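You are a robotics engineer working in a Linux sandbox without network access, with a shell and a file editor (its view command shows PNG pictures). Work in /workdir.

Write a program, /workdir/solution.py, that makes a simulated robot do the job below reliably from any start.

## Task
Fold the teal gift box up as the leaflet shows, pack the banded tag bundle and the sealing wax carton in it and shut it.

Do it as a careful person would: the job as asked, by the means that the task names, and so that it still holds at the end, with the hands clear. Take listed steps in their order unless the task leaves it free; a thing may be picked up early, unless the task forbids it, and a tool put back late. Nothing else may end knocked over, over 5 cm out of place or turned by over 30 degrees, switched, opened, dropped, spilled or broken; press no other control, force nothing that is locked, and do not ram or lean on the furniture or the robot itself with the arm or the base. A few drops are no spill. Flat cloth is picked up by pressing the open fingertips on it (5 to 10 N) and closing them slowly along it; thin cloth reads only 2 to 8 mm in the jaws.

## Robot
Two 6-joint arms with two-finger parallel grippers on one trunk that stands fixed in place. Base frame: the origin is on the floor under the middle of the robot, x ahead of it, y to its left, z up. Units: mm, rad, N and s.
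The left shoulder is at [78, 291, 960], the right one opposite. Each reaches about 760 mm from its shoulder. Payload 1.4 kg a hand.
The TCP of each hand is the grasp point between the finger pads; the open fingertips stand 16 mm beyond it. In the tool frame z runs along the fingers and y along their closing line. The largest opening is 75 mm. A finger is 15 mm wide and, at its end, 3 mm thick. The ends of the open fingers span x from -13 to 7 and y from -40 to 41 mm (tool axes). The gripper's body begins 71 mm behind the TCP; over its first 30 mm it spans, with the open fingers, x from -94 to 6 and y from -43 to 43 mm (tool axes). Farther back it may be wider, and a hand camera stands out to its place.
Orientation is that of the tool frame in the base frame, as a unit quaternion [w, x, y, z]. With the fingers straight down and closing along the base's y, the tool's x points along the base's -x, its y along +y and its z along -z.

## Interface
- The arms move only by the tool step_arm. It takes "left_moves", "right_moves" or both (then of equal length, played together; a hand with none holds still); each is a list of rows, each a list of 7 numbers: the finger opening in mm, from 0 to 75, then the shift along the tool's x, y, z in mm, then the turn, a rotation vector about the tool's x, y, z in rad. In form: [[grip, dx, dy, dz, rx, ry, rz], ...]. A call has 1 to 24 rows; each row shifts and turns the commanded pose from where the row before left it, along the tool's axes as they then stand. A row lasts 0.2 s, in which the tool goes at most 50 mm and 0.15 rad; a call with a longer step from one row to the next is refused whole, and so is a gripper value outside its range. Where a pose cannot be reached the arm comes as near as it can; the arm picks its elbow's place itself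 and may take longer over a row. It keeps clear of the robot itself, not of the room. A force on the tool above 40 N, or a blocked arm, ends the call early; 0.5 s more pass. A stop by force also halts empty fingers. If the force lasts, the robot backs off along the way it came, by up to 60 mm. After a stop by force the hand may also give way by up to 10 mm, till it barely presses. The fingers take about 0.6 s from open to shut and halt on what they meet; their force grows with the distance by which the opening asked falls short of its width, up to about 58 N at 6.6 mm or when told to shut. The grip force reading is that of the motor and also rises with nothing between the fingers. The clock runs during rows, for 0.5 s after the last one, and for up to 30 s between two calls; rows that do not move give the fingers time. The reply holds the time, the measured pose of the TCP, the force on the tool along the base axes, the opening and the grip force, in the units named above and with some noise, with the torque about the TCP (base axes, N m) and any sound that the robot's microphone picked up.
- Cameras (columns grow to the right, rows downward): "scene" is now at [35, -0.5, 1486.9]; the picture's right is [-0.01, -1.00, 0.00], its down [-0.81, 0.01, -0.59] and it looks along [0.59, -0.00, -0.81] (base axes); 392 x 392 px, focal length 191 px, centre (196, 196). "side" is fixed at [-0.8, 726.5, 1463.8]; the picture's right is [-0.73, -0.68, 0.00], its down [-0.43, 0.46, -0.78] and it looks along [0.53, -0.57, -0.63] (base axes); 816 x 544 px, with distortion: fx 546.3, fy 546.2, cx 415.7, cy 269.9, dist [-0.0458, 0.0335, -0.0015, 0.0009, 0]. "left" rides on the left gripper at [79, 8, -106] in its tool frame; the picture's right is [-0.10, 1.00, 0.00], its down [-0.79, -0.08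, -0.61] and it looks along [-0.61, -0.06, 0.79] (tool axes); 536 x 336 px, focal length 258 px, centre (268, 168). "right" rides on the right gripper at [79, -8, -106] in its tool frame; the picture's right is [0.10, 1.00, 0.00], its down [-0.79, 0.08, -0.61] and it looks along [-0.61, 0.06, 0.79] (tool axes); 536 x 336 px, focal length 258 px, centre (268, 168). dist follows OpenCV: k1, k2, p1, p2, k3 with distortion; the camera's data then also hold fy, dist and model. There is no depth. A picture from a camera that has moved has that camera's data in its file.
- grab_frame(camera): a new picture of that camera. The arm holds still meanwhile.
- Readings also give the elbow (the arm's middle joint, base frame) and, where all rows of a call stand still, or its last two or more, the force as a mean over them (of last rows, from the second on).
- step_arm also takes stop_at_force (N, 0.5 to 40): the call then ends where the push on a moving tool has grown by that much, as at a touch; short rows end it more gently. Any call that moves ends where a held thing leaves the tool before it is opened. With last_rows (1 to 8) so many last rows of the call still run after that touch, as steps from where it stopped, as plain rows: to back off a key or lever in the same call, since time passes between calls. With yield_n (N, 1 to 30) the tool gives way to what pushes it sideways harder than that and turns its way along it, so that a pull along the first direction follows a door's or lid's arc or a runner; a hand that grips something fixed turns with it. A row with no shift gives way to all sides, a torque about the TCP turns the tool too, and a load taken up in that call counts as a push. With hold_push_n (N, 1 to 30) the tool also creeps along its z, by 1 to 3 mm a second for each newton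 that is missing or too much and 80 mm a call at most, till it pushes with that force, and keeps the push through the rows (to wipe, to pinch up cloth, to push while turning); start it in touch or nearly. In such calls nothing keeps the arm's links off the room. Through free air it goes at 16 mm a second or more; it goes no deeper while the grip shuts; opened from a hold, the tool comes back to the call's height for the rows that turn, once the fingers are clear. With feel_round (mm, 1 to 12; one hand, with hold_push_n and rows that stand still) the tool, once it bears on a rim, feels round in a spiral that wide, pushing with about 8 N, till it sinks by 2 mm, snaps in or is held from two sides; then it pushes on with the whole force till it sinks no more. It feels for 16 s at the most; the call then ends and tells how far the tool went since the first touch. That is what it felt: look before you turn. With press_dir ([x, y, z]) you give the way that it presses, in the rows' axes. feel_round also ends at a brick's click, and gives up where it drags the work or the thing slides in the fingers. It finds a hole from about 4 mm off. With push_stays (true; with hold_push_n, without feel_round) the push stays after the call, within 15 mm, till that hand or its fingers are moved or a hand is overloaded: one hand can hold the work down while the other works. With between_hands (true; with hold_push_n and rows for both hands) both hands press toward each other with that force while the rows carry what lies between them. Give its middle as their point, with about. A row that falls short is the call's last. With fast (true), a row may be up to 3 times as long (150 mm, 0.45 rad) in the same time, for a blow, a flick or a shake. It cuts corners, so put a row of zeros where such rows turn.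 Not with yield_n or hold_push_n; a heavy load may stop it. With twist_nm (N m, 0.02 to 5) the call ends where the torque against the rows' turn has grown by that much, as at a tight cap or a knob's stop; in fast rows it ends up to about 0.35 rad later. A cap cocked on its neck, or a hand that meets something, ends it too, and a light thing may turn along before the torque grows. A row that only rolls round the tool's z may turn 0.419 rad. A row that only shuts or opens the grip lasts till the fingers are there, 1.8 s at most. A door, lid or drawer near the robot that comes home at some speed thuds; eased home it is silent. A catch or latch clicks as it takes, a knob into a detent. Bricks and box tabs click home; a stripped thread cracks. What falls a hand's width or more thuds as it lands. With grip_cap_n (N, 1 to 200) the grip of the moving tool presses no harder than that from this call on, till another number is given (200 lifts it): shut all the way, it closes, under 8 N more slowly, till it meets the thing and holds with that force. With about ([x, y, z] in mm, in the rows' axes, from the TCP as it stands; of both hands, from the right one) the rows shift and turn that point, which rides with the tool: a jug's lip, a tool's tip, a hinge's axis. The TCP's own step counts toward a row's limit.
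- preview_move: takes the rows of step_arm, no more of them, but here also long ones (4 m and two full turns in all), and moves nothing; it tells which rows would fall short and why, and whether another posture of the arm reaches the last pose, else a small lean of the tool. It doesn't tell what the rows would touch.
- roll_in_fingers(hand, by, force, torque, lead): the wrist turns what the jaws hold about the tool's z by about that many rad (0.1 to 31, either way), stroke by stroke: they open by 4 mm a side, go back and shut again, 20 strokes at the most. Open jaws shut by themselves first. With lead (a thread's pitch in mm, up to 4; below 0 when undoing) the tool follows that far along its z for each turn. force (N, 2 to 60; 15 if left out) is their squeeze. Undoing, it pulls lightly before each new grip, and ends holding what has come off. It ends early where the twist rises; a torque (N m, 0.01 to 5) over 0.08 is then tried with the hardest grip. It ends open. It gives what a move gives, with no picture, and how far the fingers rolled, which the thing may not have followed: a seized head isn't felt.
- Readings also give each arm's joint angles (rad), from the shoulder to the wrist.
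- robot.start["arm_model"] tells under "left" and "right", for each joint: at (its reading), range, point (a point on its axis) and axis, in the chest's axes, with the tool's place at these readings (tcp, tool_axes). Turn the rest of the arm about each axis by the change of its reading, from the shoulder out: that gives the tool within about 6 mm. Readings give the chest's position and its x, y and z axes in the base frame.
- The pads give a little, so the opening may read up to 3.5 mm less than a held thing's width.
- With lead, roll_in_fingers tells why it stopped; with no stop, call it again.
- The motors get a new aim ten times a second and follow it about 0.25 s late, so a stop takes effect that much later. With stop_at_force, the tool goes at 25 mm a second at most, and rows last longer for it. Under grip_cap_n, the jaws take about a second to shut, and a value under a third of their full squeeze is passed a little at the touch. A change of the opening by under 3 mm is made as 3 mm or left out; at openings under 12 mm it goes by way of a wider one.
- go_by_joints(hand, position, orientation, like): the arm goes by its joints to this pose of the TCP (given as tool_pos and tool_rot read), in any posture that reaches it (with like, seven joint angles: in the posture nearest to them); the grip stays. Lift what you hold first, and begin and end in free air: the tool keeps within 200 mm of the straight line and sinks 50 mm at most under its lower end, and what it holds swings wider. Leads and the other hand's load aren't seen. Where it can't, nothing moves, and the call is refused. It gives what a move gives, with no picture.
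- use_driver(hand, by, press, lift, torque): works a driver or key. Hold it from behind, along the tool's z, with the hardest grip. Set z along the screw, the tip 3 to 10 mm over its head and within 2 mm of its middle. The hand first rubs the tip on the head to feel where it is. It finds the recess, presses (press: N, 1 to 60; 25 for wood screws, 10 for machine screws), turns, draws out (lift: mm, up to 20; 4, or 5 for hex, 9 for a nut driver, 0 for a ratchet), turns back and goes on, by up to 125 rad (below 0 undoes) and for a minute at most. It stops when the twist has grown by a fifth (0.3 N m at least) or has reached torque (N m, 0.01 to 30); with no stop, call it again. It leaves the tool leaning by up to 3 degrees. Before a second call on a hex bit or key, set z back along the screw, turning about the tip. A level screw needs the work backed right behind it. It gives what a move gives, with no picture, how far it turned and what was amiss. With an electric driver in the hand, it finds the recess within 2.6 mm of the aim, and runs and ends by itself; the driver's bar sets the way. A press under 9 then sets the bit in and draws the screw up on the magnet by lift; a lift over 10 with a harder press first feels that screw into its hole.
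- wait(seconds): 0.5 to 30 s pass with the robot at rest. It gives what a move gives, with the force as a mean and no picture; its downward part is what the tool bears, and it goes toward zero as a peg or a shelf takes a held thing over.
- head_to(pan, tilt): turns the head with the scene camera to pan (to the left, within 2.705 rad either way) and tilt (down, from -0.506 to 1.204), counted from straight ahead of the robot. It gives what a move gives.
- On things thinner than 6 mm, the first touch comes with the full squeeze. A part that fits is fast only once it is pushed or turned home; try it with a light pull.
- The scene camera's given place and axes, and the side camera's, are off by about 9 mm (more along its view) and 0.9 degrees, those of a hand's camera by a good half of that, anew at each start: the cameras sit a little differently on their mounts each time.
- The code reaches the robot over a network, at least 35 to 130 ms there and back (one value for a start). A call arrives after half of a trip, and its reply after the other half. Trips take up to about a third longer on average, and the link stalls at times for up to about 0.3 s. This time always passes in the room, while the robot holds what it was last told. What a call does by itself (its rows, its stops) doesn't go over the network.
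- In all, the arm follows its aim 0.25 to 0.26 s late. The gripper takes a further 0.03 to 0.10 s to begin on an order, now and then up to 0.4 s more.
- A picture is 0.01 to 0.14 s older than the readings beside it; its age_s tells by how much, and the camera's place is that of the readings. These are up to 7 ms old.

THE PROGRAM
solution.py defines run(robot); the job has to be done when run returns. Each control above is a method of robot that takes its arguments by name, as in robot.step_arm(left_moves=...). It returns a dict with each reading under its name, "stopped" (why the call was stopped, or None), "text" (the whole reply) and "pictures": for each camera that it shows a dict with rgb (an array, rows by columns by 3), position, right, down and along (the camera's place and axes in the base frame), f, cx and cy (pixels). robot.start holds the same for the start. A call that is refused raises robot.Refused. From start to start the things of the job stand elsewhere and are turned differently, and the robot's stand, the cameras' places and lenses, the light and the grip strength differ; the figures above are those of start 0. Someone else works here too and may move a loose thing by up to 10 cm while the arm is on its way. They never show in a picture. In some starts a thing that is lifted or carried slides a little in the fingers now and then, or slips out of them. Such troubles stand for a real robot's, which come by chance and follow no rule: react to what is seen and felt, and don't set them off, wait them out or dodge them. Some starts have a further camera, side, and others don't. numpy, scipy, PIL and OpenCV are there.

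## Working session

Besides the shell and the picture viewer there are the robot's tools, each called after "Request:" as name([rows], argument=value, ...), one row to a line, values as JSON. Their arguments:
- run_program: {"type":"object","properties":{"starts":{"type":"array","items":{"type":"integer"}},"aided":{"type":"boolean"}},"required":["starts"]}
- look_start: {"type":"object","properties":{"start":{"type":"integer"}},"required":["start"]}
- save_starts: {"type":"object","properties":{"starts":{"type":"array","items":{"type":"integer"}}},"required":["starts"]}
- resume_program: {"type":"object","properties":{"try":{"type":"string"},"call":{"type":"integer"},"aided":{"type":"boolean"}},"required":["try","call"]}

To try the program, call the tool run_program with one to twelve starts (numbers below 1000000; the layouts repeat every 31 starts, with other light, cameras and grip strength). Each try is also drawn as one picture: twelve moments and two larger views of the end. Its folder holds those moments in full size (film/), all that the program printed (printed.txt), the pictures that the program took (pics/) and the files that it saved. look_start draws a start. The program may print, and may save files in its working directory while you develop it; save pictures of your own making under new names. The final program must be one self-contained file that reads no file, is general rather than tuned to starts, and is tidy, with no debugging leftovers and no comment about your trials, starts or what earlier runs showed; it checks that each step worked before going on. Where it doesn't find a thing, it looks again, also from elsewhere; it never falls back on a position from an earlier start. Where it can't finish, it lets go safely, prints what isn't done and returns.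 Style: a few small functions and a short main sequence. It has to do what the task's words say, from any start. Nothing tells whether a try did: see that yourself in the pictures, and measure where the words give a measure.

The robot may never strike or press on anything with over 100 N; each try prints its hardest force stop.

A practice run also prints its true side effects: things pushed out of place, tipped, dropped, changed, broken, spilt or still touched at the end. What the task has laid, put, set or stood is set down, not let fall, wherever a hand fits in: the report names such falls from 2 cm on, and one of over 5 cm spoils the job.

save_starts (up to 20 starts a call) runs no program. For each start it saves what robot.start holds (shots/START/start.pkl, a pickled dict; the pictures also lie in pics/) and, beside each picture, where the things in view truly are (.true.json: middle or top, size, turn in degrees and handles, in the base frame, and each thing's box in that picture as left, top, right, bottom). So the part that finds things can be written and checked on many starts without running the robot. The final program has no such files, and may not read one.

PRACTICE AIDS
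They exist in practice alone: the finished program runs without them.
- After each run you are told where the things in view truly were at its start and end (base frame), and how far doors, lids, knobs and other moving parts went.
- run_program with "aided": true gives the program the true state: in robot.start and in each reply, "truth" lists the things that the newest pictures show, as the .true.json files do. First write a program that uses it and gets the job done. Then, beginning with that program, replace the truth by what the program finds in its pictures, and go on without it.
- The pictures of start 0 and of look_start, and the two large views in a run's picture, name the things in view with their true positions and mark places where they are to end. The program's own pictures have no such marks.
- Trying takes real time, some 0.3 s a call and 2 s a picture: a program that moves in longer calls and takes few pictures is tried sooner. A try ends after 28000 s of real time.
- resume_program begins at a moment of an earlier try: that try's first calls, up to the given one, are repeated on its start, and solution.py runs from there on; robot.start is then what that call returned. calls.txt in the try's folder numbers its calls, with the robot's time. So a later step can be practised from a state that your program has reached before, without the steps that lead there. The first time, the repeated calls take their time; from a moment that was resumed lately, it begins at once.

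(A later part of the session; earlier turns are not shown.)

View /workdir/runs/004_start18/film.png

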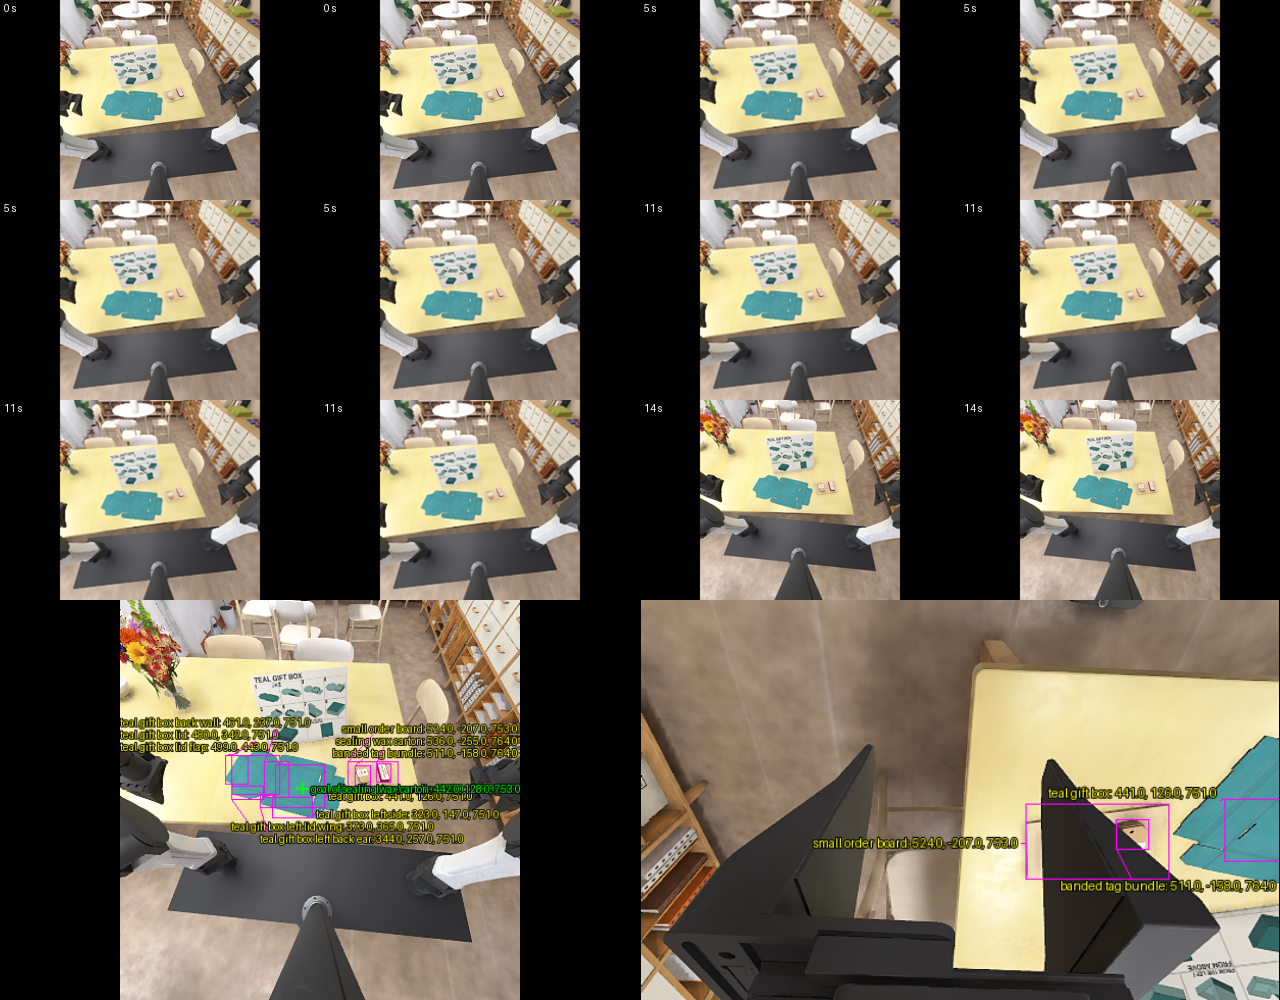

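```bash
cd /workdir
mkdir -p dev; cat > dev/kin.py <<'E'
import numpy as np
from scipy.spatial.transform import Rotation as Rot
def rv(v): return Rot.from_rotvec(v).as_matrix()
def Rz(a): return rv([0,0,a])
def Ry(a): return rv([0,a,0])
def Rx(a): return rv([a,0,0])
LO=np.array([-2.583,-1.536,0.035,-1.536,0.035,-2.059]); HI=np.array([3.019,2.059,3.054,1.536,3.107,2.059])
def chain(side,q):
    """q: six joints. returns dict of points and tool frame (base frame)"""
    s=1 if side=='left' else -1
    R=Rz(-s*q[0]); p=np.array([60,300*s,960.])+R@[20,0,0]
    P=[p]
    R=R@Ry(q[1]); p=p+R@[0,0,264]; P.append(p)
    R=R@Ry(q[2]); p=p+R@[-60,0,245]; P.append(p)
    R=R@Ry(q[3]); p=p+R@[0,0,73.9]; P.append(p)
    R=R@Rx(-s*(q[4]-np.pi/2)); 
    R=R@Rz(-s*q[5]); P.append(p+R@[0,0,95]); p=p+R@[43.6,0,166.6]
    return P,p,R
if __name__=='__main__':
    import pickle
    for i in range(0,31,6):
        s=pickle.load(open(f'/workdir/shots/{i}/start.pkl','rb'))
        for h in('left','right'):
            m=s['arm_model'][h]; q=np.delete(m['at'],2)
            P,p,R=chain(h,q)
            print(h,np.round(p-[0,0,960]-m['tcp'],1),np.round(Rot.from_matrix(R.T@np.array(m['tool_axes']).T).as_rotvec(),4),np.round(P[2]-[0,0,960]-m['point'][4],1))
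E
python3 dev/kin.py
```

```text
left [ 0.4  0.  -0.2] [ 0.0001 -0.0001 -0.    ] [ 0.   0.  -0.1]
right [ 0.3  0.  -0.2] [-0.0001  0.0001  0.    ] [-0.  0. -0.]
left [ 0.4  0.  -0.2] [ 0.0001 -0.0001  0.0001] [ 0.  0. -0.]
right [ 0.4  0.  -0.2] [0.     0.0001 0.0001] [-0. -0.  0.]
left [ 0.4 -0.  -0.2] [-0.0001  0.     -0.    ] [-0. -0. -0.]
right [ 0.4 -0.  -0.2] [ 0.0001 -0.0001 -0.    ] [ 0.  -0.1  0. ]
left [ 0.4  0.  -0.2] [-0.      0.0001 -0.0001] [-0.1  0.  -0. ]
right [ 0.4 -0.  -0.2] [-0.      0.0001 -0.    ] [0. 0. 0.]
left [ 0.4 -0.  -0.2] [ 0.0001 -0.      0.    ] [ 0. -0.  0.]
right [ 0.4 -0.1 -0.2] [ 0.      0.0002 -0.    ] [ 0.  -0.   0.1]
left [ 0.4  0.  -0.2] [ 0.0001 -0.     -0.0001] [ 0. -0.  0.]
right [ 0.4 -0.  -0.2] [0.     0.0002 0.    ] [0. 0. 0.]
```

```bash
cd /workdir; sed -i 's/p=p+R@\[43.6,0,166.6\]/p=p+R@[44.0,0,166.4]/' dev/kin.py; python3 - <<'E'
import re
s=open('dev/kin.py').read()
s=s[:s.index("if __name__")]
s+='''
def ik(side,p,R):
    """returns q, margin (rad; negative = unreachable)"""
    s=1 if side=='left' else -1
    w=p-R@[44.0,0,166.4]-[60,300*s,960.]
    a=np.arctan2(w[1],w[0])
    M=Rz(-a)@R
    tilt=-np.arcsin(np.clip(M[1,2],-1,1)); pitch=np.arctan2(M[0,2],M[2,2])%(2*np.pi); roll=np.arctan2(M[1,0],M[1,1])
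    x=np.hypot(w[0],w[1])-20-73.9*np.sin(pitch); z=w[2]-73.9*np.cos(pitch)
    L1,L2=264,np.hypot(60,245); d=np.hypot(x,z)
    c=(d*d-L1*L1-L2*L2)/(2*L1*L2)
    e=np.arccos(np.clip(c,-1,1))
    q2=np.arctan2(x,z)-np.arctan2(L2*np.sin(e),L1+L2*np.cos(e))
    q3=e+np.arctan2(60,245)
    q=np.array([-s*a,q2,q3,pitch-q2-q3,np.pi/2-s*tilt,-s*roll])
    m=min((q-LO).min(),(HI-q).min(),(L1+L2-d)/100)
    return q,m
DOWN=np.diag([-1.,1,-1])
'''
open('dev/kin.py','w').write(s)
E
cd dev; python3 - <<'E'
from kin import *
for i in range(5):
    q=LO+(HI-LO)*np.random.rand(6); q[1]=.5;q[2]=1.3
    P,p,R=chain('right',q); print(np.round(ik('right',p,R)[0]-q,4))
for z in (766,820,880,950,1000):
  out=[]
  for lean in (-20,0,10,20,30,45,60,75):
    rs=[r for r in range(100,900,5) if ik('left',np.array([60+r,300,z]),Ry(-np.radians(lean))@DOWN)[1]>0.03]
    out.append((lean,rs[0],rs[-1]) if rs else None)
  print(z,out)
q=np.array([-0.728, -0.129, 1.806, 1.44, 1.58, -0.726]);print(chain('left',q)[1], Rot.from_matrix(chain('left',q)[2]).as_quat())
E
```

```text
[ 0.  0.  0. -0.  0. -0.]
[ 0.  0. -0.  0.  0.  0.]
[ 0.  0. -0.  0. -0.  0.]
[-0. -0.  0. -0. -0. -0.]
[ 0. -0.  0. -0.  0.  0.]
766 [(-20, 100, 400), (0, 100, 485), (10, 100, 525), (20, 145, 570), (30, 190, 610), (45, 255, 670), (60, 315, 715), (75, 460, 745)]
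820 [(-20, 100, 380), (0, 100, 475), (10, 100, 520), (20, 100, 560), (30, 125, 605), (45, 230, 665), (60, 300, 715), (75, 405, 750)]
880 [(-20, 100, 340), (0, 100, 460), (10, 100, 500), (20, 100, 545), (30, 100, 590), (45, 130, 655), (60, 260, 710), (75, 330, 750)]
950 [(-20, 100, 240), (0, 100, 410), (10, 100, 470), (20, 100, 515), (30, 100, 565), (45, 100, 635), (60, 160, 695), (75, 220, 745)]
1000 [None, (0, 110, 340), (10, 100, 430), (20, 100, 490), (30, 100, 535), (45, 100, 610), (60, 125, 675), (75, 195, 730)]
[ 195.58455938  462.02948474 1014.73669669] [-0.0010565   0.99991326  0.01161032  0.00612886]
```

```bash
cd /workdir; cat > dev/devlib.py <<'E'
import pickle, time
def quat_R(q): return Rot.from_quat([q[1],q[2],q[3],q[0]]).as_matrix()
def log_R(R): return Rot.from_matrix(R).as_rotvec()
def A(*a): return np.array(a,float)
def fmt(v,n=1): return '['+' '.join(f'{x:.{n}f}' for x in v)+']'
class Rig:
    def __init__(s,robot):
        s.robot=robot; s.log=[]; s.n=0; s.truth={}
        s.take(robot.start)
        s.cmd={h:(s.p[h].copy(),s.R[h].copy()) for h in('left','right')}
        s.grip={h:round(robot.start[h+'_gripper_width']) for h in('left','right')}
    def take(s,r):
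        if 'left_tool_pos' in r:
            s.r=r
            s.p={h:np.array(r[h+'_tool_pos']) for h in('left','right')}
            s.R={h:quat_R(r[h+'_tool_rot']) for h in('left','right')}
            s.F={h:np.array(r.get(h+'_mean force',r[h+'_wrist_force'])) for h in('left','right')}
        for t in r.get('truth') or []: s.truth[t['name'].replace('teal gift box ','')]=t
        s.log.append({k:v for k,v in r.items() if k!='pictures'})
    def save(s): pickle.dump(s.log,open('log.pkl','wb'))
    def rows(s,h,way,step,turn):
        p,R=s.cmd[h]; g=s.grip[h]; out=[]
        for w in way:
            p1=p if w[0] is None else np.array(w[0],float); R1=R if len(w)<2 or w[1] is None else w[1]
            if len(w)>2 and w[2] is not None: g=w[2]
            r=log_R(R.T@R1); n=max(1,int(np.ceil(max(np.linalg.norm(p1-p)/step,np.linalg.norm(r)/turn)-1e-6)))
            d=(p1-p)/n
            for i in range(n):
                out.append([float(g),*map(float,R.T@d),*map(float,r/n)]); R=R@rv(r/n)
            p=p1
        s.cmd[h]=(p,R); s.grip[h]=g
        return out
    def go(s,left=None,right=None,step=45,turn=.14,tag='',**kw):
        m={h:s.rows(h,w,step,turn) for h,w in(('left',left),('right',right)) if w}
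        n=max(map(len,m.values()))
        for h in m: m[h]+=[[float(s.grip[h]),0,0,0,0,0,0]]*(n-len(m[h]))
        for i in range(0,n,24):
            r=s.robot.step_arm(**{h+'_moves':v[i:i+24] for h,v in m.items()},**kw); s.take(r); s.n+=1
            if r['stopped']: print('   STOP',r['stopped']); break
        for h in m: print(f"{s.n} {r['time']:.1f} {tag} {h[0]} p{fmt(s.p[h])} e{fmt(s.p[h]-s.cmd[h][0])} er{fmt(np.degrees(log_R(s.R[h]@s.cmd[h][1].T)))} F{fmt(s.F[h])} g{r[h+'_gripper_width']}",s.angles(), r.get('sound',''))
        return r
    def angles(s):
        return ' '.join(f"{''.join(w[0] for w in n.split())}={t['now']:.0f}" for n,t in s.truth.items() if 'now' in t and abs(t['now'])>.5)
    def pic(s,cam):
        r=s.robot.grab_frame(camera=cam); s.take(r); s.n+=1
        return r['pictures'][cam]
    def box(s):
        t=s.truth['teal gift box']; return np.array(t['centre'][:2]+[750.]),Rz(np.radians(t['yaw']))
def tool(yaw=0,lean=0,toward=0):
    """fingers down, turned by yaw (deg) about vertical, then tips swung by lean (deg) toward the heading `toward`"""
    t=np.radians(toward)
    return rv(np.radians(lean)*A(np.sin(t),-np.cos(t),0))@Rz(np.radians(yaw))@DOWN
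E
cat > dev/build.sh <<'E'
#!/bin/bash
cd /workdir; cat dev/kin.py dev/devlib.py "$@" > solution.py; python3 -m py_compile solution.py && echo built
E
chmod +x dev/build.sh
cat > dev/e1.py <<'E'
def run(robot):
    g=Rig(robot)
    try: main(g)
    finally: g.save()
POSES=[
 (([330,200,900],tool(0),75),([300,-150,900],tool(30),75),('left','right','scene')),
 (([400,130,830],tool(-20),0),([380,-110,830],tool(70),0),('left','right')),
 (([380,60,900],tool(0),0),([330,-110,900],tool(80,50,90),75),('right','side')),
 (([380,60,900],tool(-90),75),([330,-110,900],tool(80,50,90),75),('right','side')),
 (([380,60,900],tool(-90),0),([350,-50,890],tool(80,50,90),75),('right',)),
 (([560,170,900],tool(0,30,0),75),([450,-200,880],tool(0),75),('left','right')),
]
def main(g):
    for l,r,cams in POSES:
        g.go(left=[l],right=[r])
        for c in cams: g.pic(c)
E
dev/build.sh dev/e1.py; python3 - <<'E'
import sys; sys.path.insert(0,'/workdir')
from solution import *
for l,r,c in POSES: print(np.round(ik('left',A(*l[0]),l[1])[1],2),np.round(ik('right',A(*r[0]),r[1])[1],2))
E
```

```text
built
0.51 0.51
0.58 0.62
0.31 0.72
0.33 0.72
0.33 0.78
0.65 0.35
```

Request:
run_program(starts=[29], aided=true)

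```text
start 29: the program ran to its end; ended at 14 s after 18 calls; force stops 0; side effects: none; picture: runs/005_start29/film.png
truly, at the start (base frame, mm): teal gift box middle [431.0, 63.0, 751.0], turned 7.0 degrees; banded tag bundle middle [380.0, -225.0, 764.0], turned -121.0 degrees; teal gift box inside top [430.0, 65.0, 753.0], turned 7.0 degrees; sealing wax carton middle [463.0, -281.0, 764.0], turned -128.0 degrees; small order board middle [422.0, -253.0, 753.0], turned -124.0 degrees; teal gift box lid flap middle [391.0, 383.0, 751.0], turned to 0.0 degrees (shut 90.0, open 0.0); teal gift box left front ear middle [326.0, -63.0, 751.0], turned to -0.0 degrees (shut 90.0, open 0.0); teal gift box inner wall middle [451.0, -105.0, 751.0], turned to 0.0 degrees (shut 90.0, open 0.0); teal gift box wall top middle [448.0, -77.0, 751.0], turned to -0.0 degrees (shut 90.0, open 0.0); teal gift box left lid wing middle [295.0, 271.0, 751.0], turned to 0.0 degrees (shut 90.0, open 0.0); teal gift box front wall middle [444.0, -48.0, 751.0], turned to -0.0 degrees (shut 90.0, open 0.0); teal gift box lid middle [404.0, 281.0, 751.0], turned to 0.0 degrees (shut 90.0, open 0.0); teal gift box left side middle [312.0, 49.0, 751.0], turned to 0.0 degrees (shut 90.0, open 0.0); teal gift box right lid wing middle [512.0, 298.0, 751.0], turned to 0.0 degrees (shut 90.0, open 0.0); teal gift box left back ear middle [298.0, 160.0, 751.0], turned to 0.0 degrees (shut 90.0, open 0.0); teal gift box right front ear middle [563.0, -34.0, 751.0], turned to -0.0 degrees (shut 90.0, open 0.0)
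truly, at the end (base frame, mm): teal gift box middle [431.0, 63.0, 751.0], turned 7.0 degrees; banded tag bundle middle [380.0, -225.0, 764.0], turned -121.0 degrees; teal gift box inside top [430.0, 65.0, 753.0], turned 7.0 degrees; sealing wax carton middle [463.0, -281.0, 764.0], turned -128.0 degrees; small order board middle [422.0, -253.0, 753.0], turned -124.0 degrees; teal gift box right back ear middle [536.0, 189.0, 751.0], turned to 0.0 degrees (shut 90.0, open 0.0); teal gift box inner wall middle [451.0, -105.0, 751.0], turned to 0.0 degrees (shut 90.0, open 0.0); teal gift box wall top middle [448.0, -77.0, 751.0], turned to -0.0 degrees (shut 90.0, open 0.0); teal gift box right side middle [549.0, 78.0, 751.0], turned to 0.0 degrees (shut 90.0, open 0.0); teal gift box front wall middle [444.0, -48.0, 751.0], turned to -0.0 degrees (shut 90.0, open 0.0); teal gift box right lid wing middle [512.0, 298.0, 751.0], turned to 0.0 degrees (shut 90.0, open 0.0); teal gift box back wall middle [417.0, 175.0, 751.0], turned to -0.0 degrees (shut 90.0, open 0.0); leaflet middle [751.0, 88.0, 883.0], turned -82.0 degrees; teal gift box left front ear middle [326.0, -63.0, 751.0], turned to -0.0 degrees (shut 90.0, open 0.0); teal gift box right front ear middle [563.0, -34.0, 751.0], turned to -0.0 degrees (shut 90.0, open 0.0); teal gift box lid middle [404.0, 281.0, 751.0], turned to 0.0 degrees (shut 90.0, open 0.0)
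truly, parts that move: teal gift box lid flap turns from 90 (shut) to 0 (open) degrees: 0 at the start, 0 to 0 on the way, 0 at the end; teal gift box left front ear turns from 90 (shut) to 0 (open) degrees: -0 at the start, -0 to -0 on the way, -0 at the end; teal gift box inner wall turns from 90 (shut) to 0 (open) degrees: 0 at the start, 0 to 0 on the way, 0 at the end; teal gift box wall top turns from 90 (shut) to 0 (open) degrees: -0 at the start, -0 to -0 on the way, -0 at the end; teal gift box left lid wing turns from 90 (shut) to 0 (open) degrees: 0 at the start, 0 to 0 on the way, 0 at the end; teal gift box front wall turns from 90 (shut) to 0 (open) degrees: -0 at the start, -0 to -0 on the way, -0 at the end; teal gift box lid turns from 90 (shut) to 0 (open) degrees: 0 at the start, 0 to 0 on the way, 0 at the end; teal gift box left side turns from 90 (shut) to 0 (open) degrees: 0 at the start, 0 to 0 on the way, 0 at the end
1 1.8  l p[326.3 201.1 901.2] e[-3.7 1.1 1.2] er[-0.1 0.1 -0.3] F[-3.8 1.9 -1.3] g75.0  
1 1.8  r p[299.8 -149.9 902.2] e[-0.2 0.1 2.2] er[0.4 -0.0 -0.3] F[1.7 0.2 1.7] g75.0  
5 3.9  l p[399.9 129.5 833.0] e[-0.1 -0.5 3.0] er[-0.2 -0.3 0.3] F[-3.6 2.2 0.6] g0.0  
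5 3.9  r p[377.9 -111.8 831.4] e[-2.1 -1.8 1.4] er[-0.2 0.4 -0.3] F[-5.6 -3.8 0.3] g0.0  
8 6.2  l p[377.5 61.1 893.6] e[-2.5 1.1 -6.4] er[0.5 0.8 -0.3] F[0.2 1.3 -1.9] g0.0  
8 6.2  r p[329.6 -110.2 898.4] e[-0.4 -0.2 -1.6] er[-0.3 0.5 -0.1] F[4.1 1.8 -0.5] g75.0  
11 9.4  l p[380.1 61.2 895.5] e[0.1 1.2 -4.5] er[0.6 0.4 0.4] F[1.9 -1.4 0.7] g74.8  
11 9.4  r p[329.5 -110.3 898.2] e[-0.5 -0.3 -1.8] er[-0.3 0.5 -0.1] F[2.3 0.3 0.4] g75.0  
14 10.8  l p[380.1 61.1 895.8] e[0.1 1.1 -4.2] er[0.4 0.4 0.3] F[6.3 -5.0 0.3] g0.0  
14 10.8  r p[347.3 -52.4 890.2] e[-2.7 -2.4 0.2] er[0.2 0.3 -0.0] F[-4.7 -2.7 0.3] g75.0  
16 13.9  l p[556.0 168.7 902.0] e[-4.0 -1.3 2.0] er[-0.0 0.3 -0.8] F[-7.4 3.1 -0.6] g75.0  
16 13.9  r p[448.3 -197.7 883.0] e[-1.7 2.3 3.0] er[0.5 -0.5 0.6] F[-6.3 -0.9 -1.4] g75.0
```

```bash
cd /workdir; ls runs/005_start29/pics/*.png; cat > dev/sheet.py <<'E'
#!/usr/bin/env python3
"""sheet.py out cols scale files..."""
import sys,cv2,numpy as np,os
out,cols,sc=sys.argv[1],int(sys.argv[2]),float(sys.argv[3])
ims=[]
for f in sys.argv[4:]:
    im=cv2.imread(f); k=sc*536/im.shape[1]
    im=cv2.resize(im,None,fx=k,fy=k,interpolation=cv2.INTER_CUBIC if k>1 else cv2.INTER_AREA)
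    cv2.putText(im,os.path.basename(f)[:-4],(3,14),0,.5,(0,0,255),1); ims.append(im)
H=max(i.shape[0] for i in ims);W=max(i.shape[1] for i in ims)
ims=[np.pad(i,((0,H-i.shape[0]),(0,W-i.shape[1]),(0,0))) for i in ims]
while len(ims)%cols: ims.append(ims[0]*0)
cv2.imwrite('/workdir/v/'+out+'.png',np.vstack([np.hstack(ims[i:i+cols]) for i in range(0,len(ims),cols)]))
E
chmod +x dev/sheet.py; dev/sheet.py a 3 1 $(ls runs/005_start29/pics/*_{left,right}.png | grep -v 000_ | sort)
```

```text
runs/005_start29/pics/000_left.png
runs/005_start29/pics/000_right.png
runs/005_start29/pics/000_scene.png
runs/005_start29/pics/000_side.png
runs/005_start29/pics/002_left.png
runs/005_start29/pics/003_right.png
runs/005_start29/pics/004_scene.png
runs/005_start29/pics/006_left.png
runs/005_start29/pics/007_right.png
runs/005_start29/pics/009_right.png
runs/005_start29/pics/010_side.png
runs/005_start29/pics/013_right.png
runs/005_start29/pics/014_side.png
runs/005_start29/pics/016_right.png
runs/005_start29/pics/018_left.png
runs/005_start29/pics/019_right.png
```

View /workdir/v/a.png

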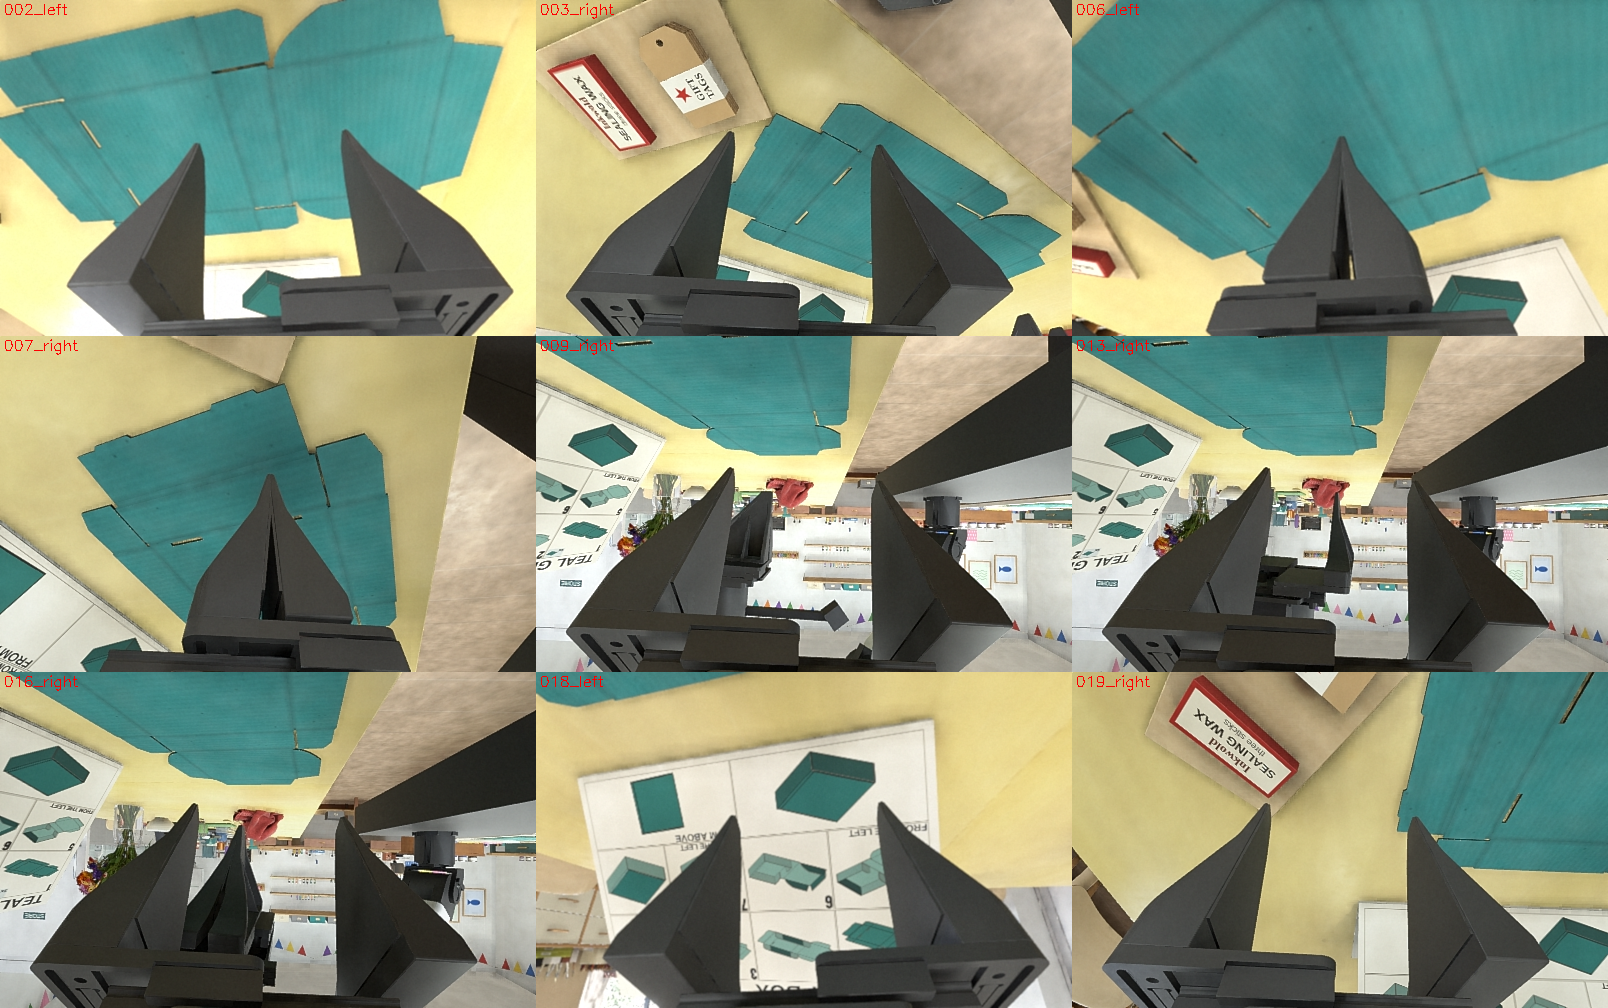

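```bash
cd /workdir; python3 - <<'E'
import cv2,numpy as np
d='runs/005_start29/pics/'
def c(f,x0,y0,x1,y1,k):
    im=cv2.imread(d+f)[y0:y1,x0:x1]; im=((im/255.)**.5*255).astype(np.uint8)
    return cv2.resize(im[::-1,::-1],None,fx=k,fy=k,interpolation=cv2.INTER_CUBIC)
cv2.imwrite('v/a.png',np.hstack([c('009_right.png',170,130,330,336,3),c('013_right.png',150,130,310,336,3),c('016_right.png',130,130,290,336,3)]))
E
dev/sheet.py b 2 1.5 runs/005_start29/pics/01{0,4}_side.png
```

```text
(no output)
```

View /workdir/v/a.png

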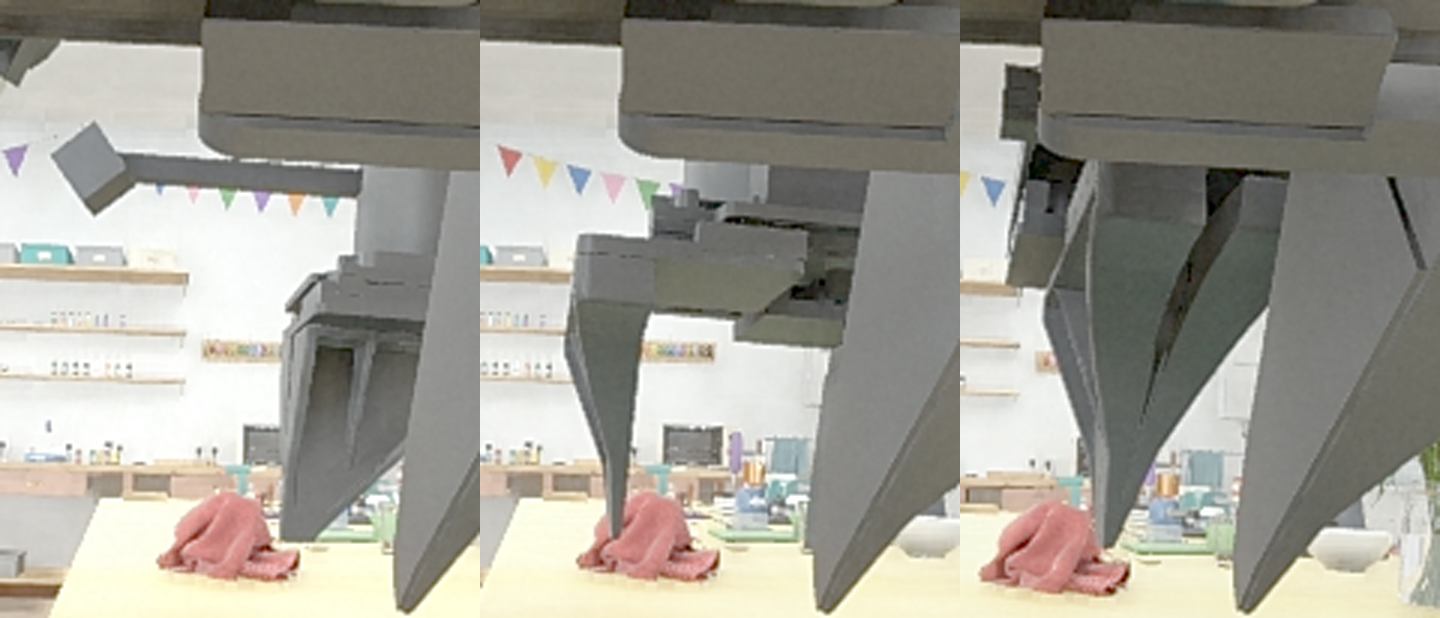

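View /workdir/v/b.png

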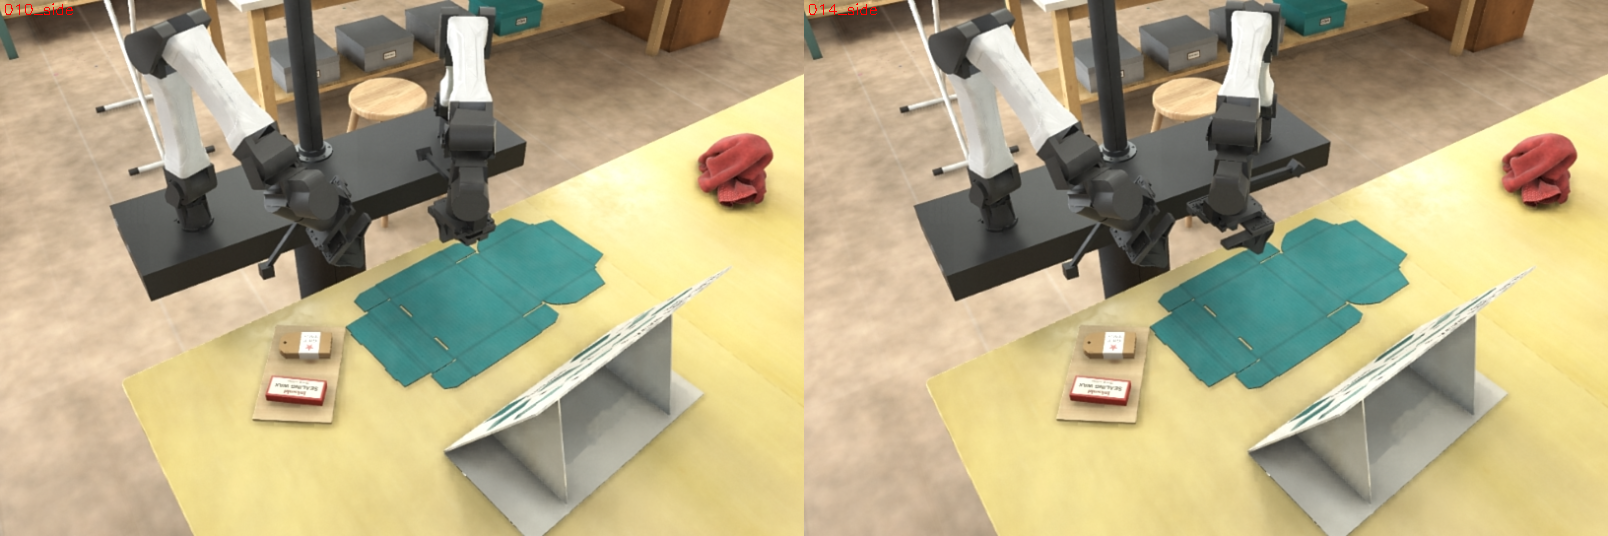

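```bash
cd /workdir
cat > dev/avg.py <<'E'
import pickle,json,glob,cv2,numpy as np
from kin import *
def teal(rgb):
    r,g,b=[rgb[...,i].astype(np.float32) for i in range(3)]
    return (np.minimum(g,b)-r)/(g+20)
S=2; U0,V0,W,H=-170,-220,340,590
uu,vv=np.meshgrid(U0+np.arange(W*S)/S,V0+np.arange(H*S)/S,indexing='ij')
ims=[]
for i in range(31):
    s=pickle.load(open(f'/workdir/shots/{i}/start.pkl','rb')); c=s['pictures']['side']
    t=[t for f in glob.glob(f'/workdir/shots/{i}/pics/*.true.json') for t in json.load(open(f))['things'] if t['name']=='teal gift box'][0]
    P=np.stack([uu,vv,uu*0],-1).reshape(-1,3)@Rz(np.radians(t['yaw'])).T+t['centre']
    M=np.array([c['right'],c['down'],c['along']]); Q=(P-c['position'])@M.T
    K=np.array([[c['f'],0,c['cx']],[0,c.get('fy',c['f']),c['cy']],[0,0,1]])
    x=cv2.projectPoints(Q,np.zeros(3),np.zeros(3),K,np.array(c.get('dist',np.zeros(5))))[0].reshape(*uu.shape,2).astype(np.float32)
    im=cv2.remap(c['rgb'],x[...,0]-.5,x[...,1]-.5,cv2.INTER_CUBIC)
    ims.append((i,im,(teal(im)>.15).sum()/S/S))
print([(i,int(a)) for i,_,a in ims])
good=[x for x in ims if x[2]>115000]
ref=np.clip(teal(good[0][1]),0,.3)
Ws=[];out=[]
for i,im,a in good:
    m=np.clip(teal(im),0,.3); Wm=np.eye(3,dtype=np.float32)
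    for sg in(15,5,2):
        _,Wm=cv2.findTransformECC(cv2.GaussianBlur(ref,(0,0),sg),cv2.GaussianBlur(m,(0,0),sg),Wm,cv2.MOTION_HOMOGRAPHY,(3,50,1e-6),None,1)
    Ws.append(Wm)
Wmean=np.mean(Ws,0)
for (i,im,a),Wm in zip(good,Ws):
    out.append(cv2.warpPerspective(im,Wm@np.linalg.inv(Wmean),im.shape[1::-1],flags=cv2.INTER_CUBIC|cv2.WARP_INVERSE_MAP))
av=np.median(out,0).astype(np.uint8)
np.save('/workdir/v/avg.npy',av)
m=(teal(av)>.08).astype(np.uint8)
for c in cv2.findContours(m,cv2.RETR_LIST,cv2.CHAIN_APPROX_NONE)[0]:
    if len(c)>30: print([(float(U0+p[0][1]/S),float(V0+p[0][0]/S)) for p in cv2.approxPolyDP(c,1.5,True)])
av=cv2.resize(av[...,::-1],None,fx=1.4,fy=1.4)
cv2.imwrite('/workdir/v/a.png',av)
E
cd dev; python3 avg.py
```

```text
[(0, 132440), (1, 134468), (2, 127876), (3, 131414), (4, 132176), (5, 133181), (6, 124548), (7, 134147), (8, 134233), (9, 129275), (10, 135038), (11, 138786), (12, 106027), (13, 111807), (14, 128287), (15, 132476), (16, 133099), (17, 132208), (18, 135429), (19, 137493), (20, 127066), (21, 134811), (22, 130432), (23, 136120), (24, 127828), (25, 133854), (26, 131784), (27, 133833), (28, 132740), (29, 132591), (30, 117894)]
[(111.5, -220.0), (119.0, -220.0), (125.0, -217.5), (115.0, -217.5)]
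[(102.5, -217.5), (105.5, -220.0), (109.0, -220.0), (110.5, -217.5)]
[(35.0, -80.0), (38.5, -77.0), (51.5, -76.5), (56.5, -77.5), (59.0, -76.0), (63.0, -76.0), (67.5, -77.5), (69.5, -79.5), (68.5, -81.0), (54.0, -81.0), (49.0, -82.5), (44.0, -82.5), (42.0, -81.0), (38.5, -81.5)]
[(-68.0, -77.5), (-66.5, -76.5), (-61.0, -77.0), (-60.5, -76.0), (-56.0, -77.0), (-55.0, -76.0), (-49.0, -77.0), (-44.0, -76.0), (-38.0, -76.5), (-34.0, -78.5), (-38.5, -82.0), (-42.5, -81.0), (-44.0, -82.0), (-50.0, -81.0), (-51.5, -82.0), (-52.5, -81.0), (-60.0, -82.5), (-63.0, -81.5), (-62.0, -80.5), (-65.0, -81.0)]
[(-85.0, -190.5), (-71.0, -191.5), (-65.0, -194.0), (-60.5, -194.5), (-38.5, -194.0), (-31.0, -191.0), (31.5, -191.0), (39.0, -194.0), (58.0, -194.5), (65.5, -194.0), (75.0, -191.0), (85.0, -191.0), (86.5, -190.0), (88.0, -186.0), (90.0, -142.5), (91.0, -139.0), (95.5, -135.5), (99.0, -140.0), (103.0, -141.5), (131.0, -141.0), (136.5, -134.5), (141.5, -124.0), (142.5, -114.5), (142.0, -89.5), (144.5, -75.5), (145.0, -36.0), (144.0, -25.5), (145.0, 77.0), (142.5, 89.5), (143.0, 120.5), (137.5, 134.0), (133.5, 140.0), (131.5, 141.0), (101.5, 141.0), (99.5, 139.0), (98.5, 133.5), (99.0, 117.5), (98.0, 116.5), (99.0, 115.0), (98.0, 115.0), (99.0, 108.0), (98.0, 105.0), (99.0, 104.5), (98.5, 101.5), (99.5, 101.5), (99.0, 87.5), (97.5, 85.0), (94.0, 89.5), (94.0, 100.5), (95.0, 103.5), (94.0, 106.5), (95.0, 119.5), (94.0, 123.5), (94.5, 133.5), (91.0, 140.5), (92.5, 145.0), (101.0, 147.5), (104.0, 149.5), (114.0, 160.0), (121.5, 170.5), (131.5, 190.0), (132.5, 195.0), (133.0, 231.5), (132.5, 275.0), (130.5, 277.5), (124.5, 280.5), (119.0, 282.0), (117.5, 283.5), (115.0, 283.5), (105.0, 288.5), (98.5, 290.0), (91.5, 294.5), (90.0, 299.0), (84.5, 303.5), (76.0, 335.5), (74.0, 340.5), (71.5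, 342.5), (-67.0, 343.0), (-71.0, 340.5), (-81.5, 304.0), (-87.5, 299.0), (-89.5, 294.0), (-94.5, 291.0), (-102.5, 289.0), (-115.5, 283.0), (-118.0, 283.0), (-119.0, 281.5), (-128.0, 278.0), (-129.5, 275.5), (-130.5, 251.0), (-129.5, 190.5), (-122.5, 175.5), (-112.0, 160.5), (-102.5, 150.5), (-99.0, 149.5), (-96.5, 146.5), (-91.5, 146.0), (-88.5, 143.0), (-88.5, 141.5), (-92.0, 136.0), (-92.5, 88.0), (-95.0, 85.5), (-97.0, 88.0), (-97.0, 125.0), (-96.0, 132.5), (-98.0, 142.0), (-119.0, 142.0), (-124.0, 141.0), (-125.0, 142.0), (-130.0, 141.0), (-132.5, 139.0), (-137.5, 128.5), (-139.0, 127.5), (-141.0, 120.0), (-140.5, 89.0), (-142.5, 82.5), (-143.0, -79.5), (-141.0, -87.0), (-141.0, -121.5), (-134.0, -136.5), (-130.5, -140.5), (-102.0, -141.0), (-98.5, -140.0), (-99.5, -139.5), (-95.5, -135.5), (-93.5, -135.5), (-91.5, -137.5), (-89.0, -144.5), (-87.5, -184.0), (-86.5, -189.5)]
```

View /workdir/v/a.png

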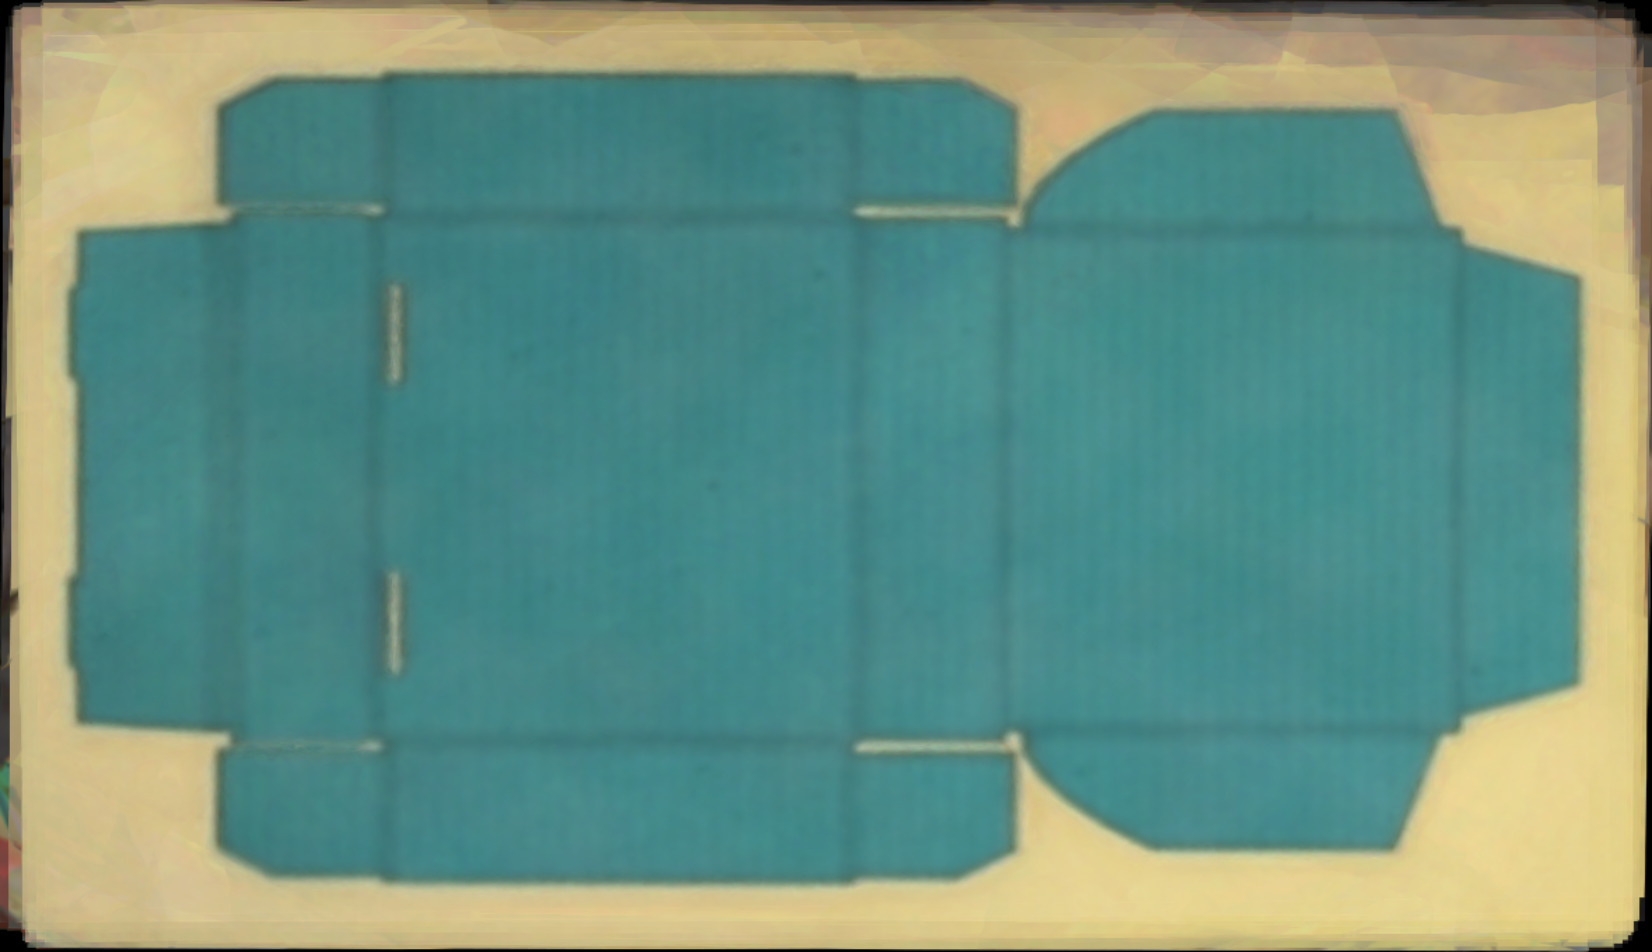

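```bash
cd /workdir; cat > dev/model.py <<'E'
import cv2
HALF = 1.4          # half the card's thickness
def _mirror(poly): return [(-u, v) for u, v in poly][::-1]
def _both(half): return half + _mirror(half)
def _panels():
    P = {'base': (None, None, None, _both([(94, -86.6), (94, 86.6)]))}
    P['front'] = ('base', (0, -86.6), (-1, 0), _both([(95, -137.6), (95, -86.6)]))
    P['top'] = ('front', (0, -137.6), (-1, 0), _both([(91.5, -144.3), (91.5, -137.6)]))
    P['inner'] = ('top', (0, -144.3), (-1, 0), _both([(88, -192), (91, -144.3)]))
    P['back'] = ('base', (0, 86.6), (1, 0), _both([(94, 86.6), (94, 137.6)]))
    P['lid'] = ('back', (0, 137.6), (1, 0), _both([(89.6, 137.6), (89.6, 300.6)]))
    P['flap'] = ('lid', (0, 300.6), (1, 0), _both([(85, 300.6), (73, 343)]))
    ear = [(98, 83.3), (143.3, 83.3), (143.3, 121), (133.5, 141.3), (98, 141.3)]
    for n, s in (('far', 1), ('near', -1)):
        f = (lambda p: p) if s > 0 else _mirror
        P[n] = ('base', (94 * s, 0), (0, -s), f([(94, -83.3), (145.2, -83.3), (145.2, 83.3), (94, 83.3)]))
        P[n + '_front_ear'] = (n, (0, -83.3), (-1, 0), f([(u, -v) for u, v in ear][::-1]))
        P[n + '_back_ear'] = (n, (0, 83.3), (1, 0), f(ear))
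        P[n + '_wing'] = ('lid', (89.6 * s, 0), (0, -s), f([(89.6, 144), (101, 148), (113, 159), (124, 175), (132.5, 192), (132.5, 277), (89.6, 294)]))
        P[n + '_tab'] = ('inner', (0, -192), (-1, 0), f([(35, -195), (66, -195), (67.5, -192), (33.5, -192)]))
    return P
PANELS = _panels()
def frames(ang):
    """4x4 from the flat blank to the folded box, for each panel"""
    out = {}
    for n, (parent, piv, ax, _) in PANELS.items():
        T = np.eye(4)
        if parent:
            R = rv(np.radians(ang.get(n, 0)) * np.array([*ax, 0.])); p = np.array([*piv, HALF])
            T[:3, :3] = R; T[:3, 3] = p - R @ p
            T = out[parent] @ T
        out[n] = T
    return out
def pose(p, R):
    T = np.eye(4); T[:3, :3] = R; T[:3, 3] = p
    return T
def app(T, P): return np.asarray(P, float) @ T[:3, :3].T + T[:3, 3]
inv = np.linalg.inv
def cam_pose(c): return pose(c['position'], Rot.from_matrix(np.array([c['right'], c['down'], c['along']]).T).as_matrix())
def project(c, Q):
    z = np.maximum(Q[..., 2:], 5)
    return Q[..., :2] / z * c['f'] + [c['cx'] - .5, c['cy'] - .5]
def draw(c, T, ang, k=2):
    im = cv2.resize(c['rgb'][..., ::-1], None, fx=k, fy=k, interpolation=cv2.INTER_CUBIC)
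    for n, F in frames(ang).items():
        poly = np.array(PANELS[n][3], float)
        Q = app(T @ F, np.c_[poly, np.full(len(poly), HALF)])
        for a, b in zip(Q, np.roll(Q, 1, 0)):
            if min(a[2], b[2]) > 10:
                cv2.line(im, *[tuple(int(v) for v in ((project(c, x) + .5) * k - .5) * 16) for x in (a, b)], (0, 0, 255), 1, cv2.LINE_AA, 4)
    return im
E
cat > dev/off.py <<'E'
import sys,json,glob,pickle,os
for f in('kin','devlib','model'): exec(open(f'/workdir/dev/{f}.py').read())
def load(f):
    c=json.load(open(f[:-4]+'.json')); c['rgb']=cv2.imread(f)[...,::-1].copy(); return c
E
cd dev; python3 - <<'E'
from off import *
d='/workdir/runs/005_start29/pics/'
B=pose([431,63,750],Rz(np.radians(7)))
ims=[]
for f in('002_left','003_right','006_left','007_right'):
    c=load(d+f+'.png'); ims.append(draw(c,inv(cam_pose(c))@B,{},1.5))
cv2.imwrite('/workdir/v/a.png',np.vstack([np.hstack(ims[:2]),np.hstack(ims[2:])]))
E
```

```text
(no output)
```

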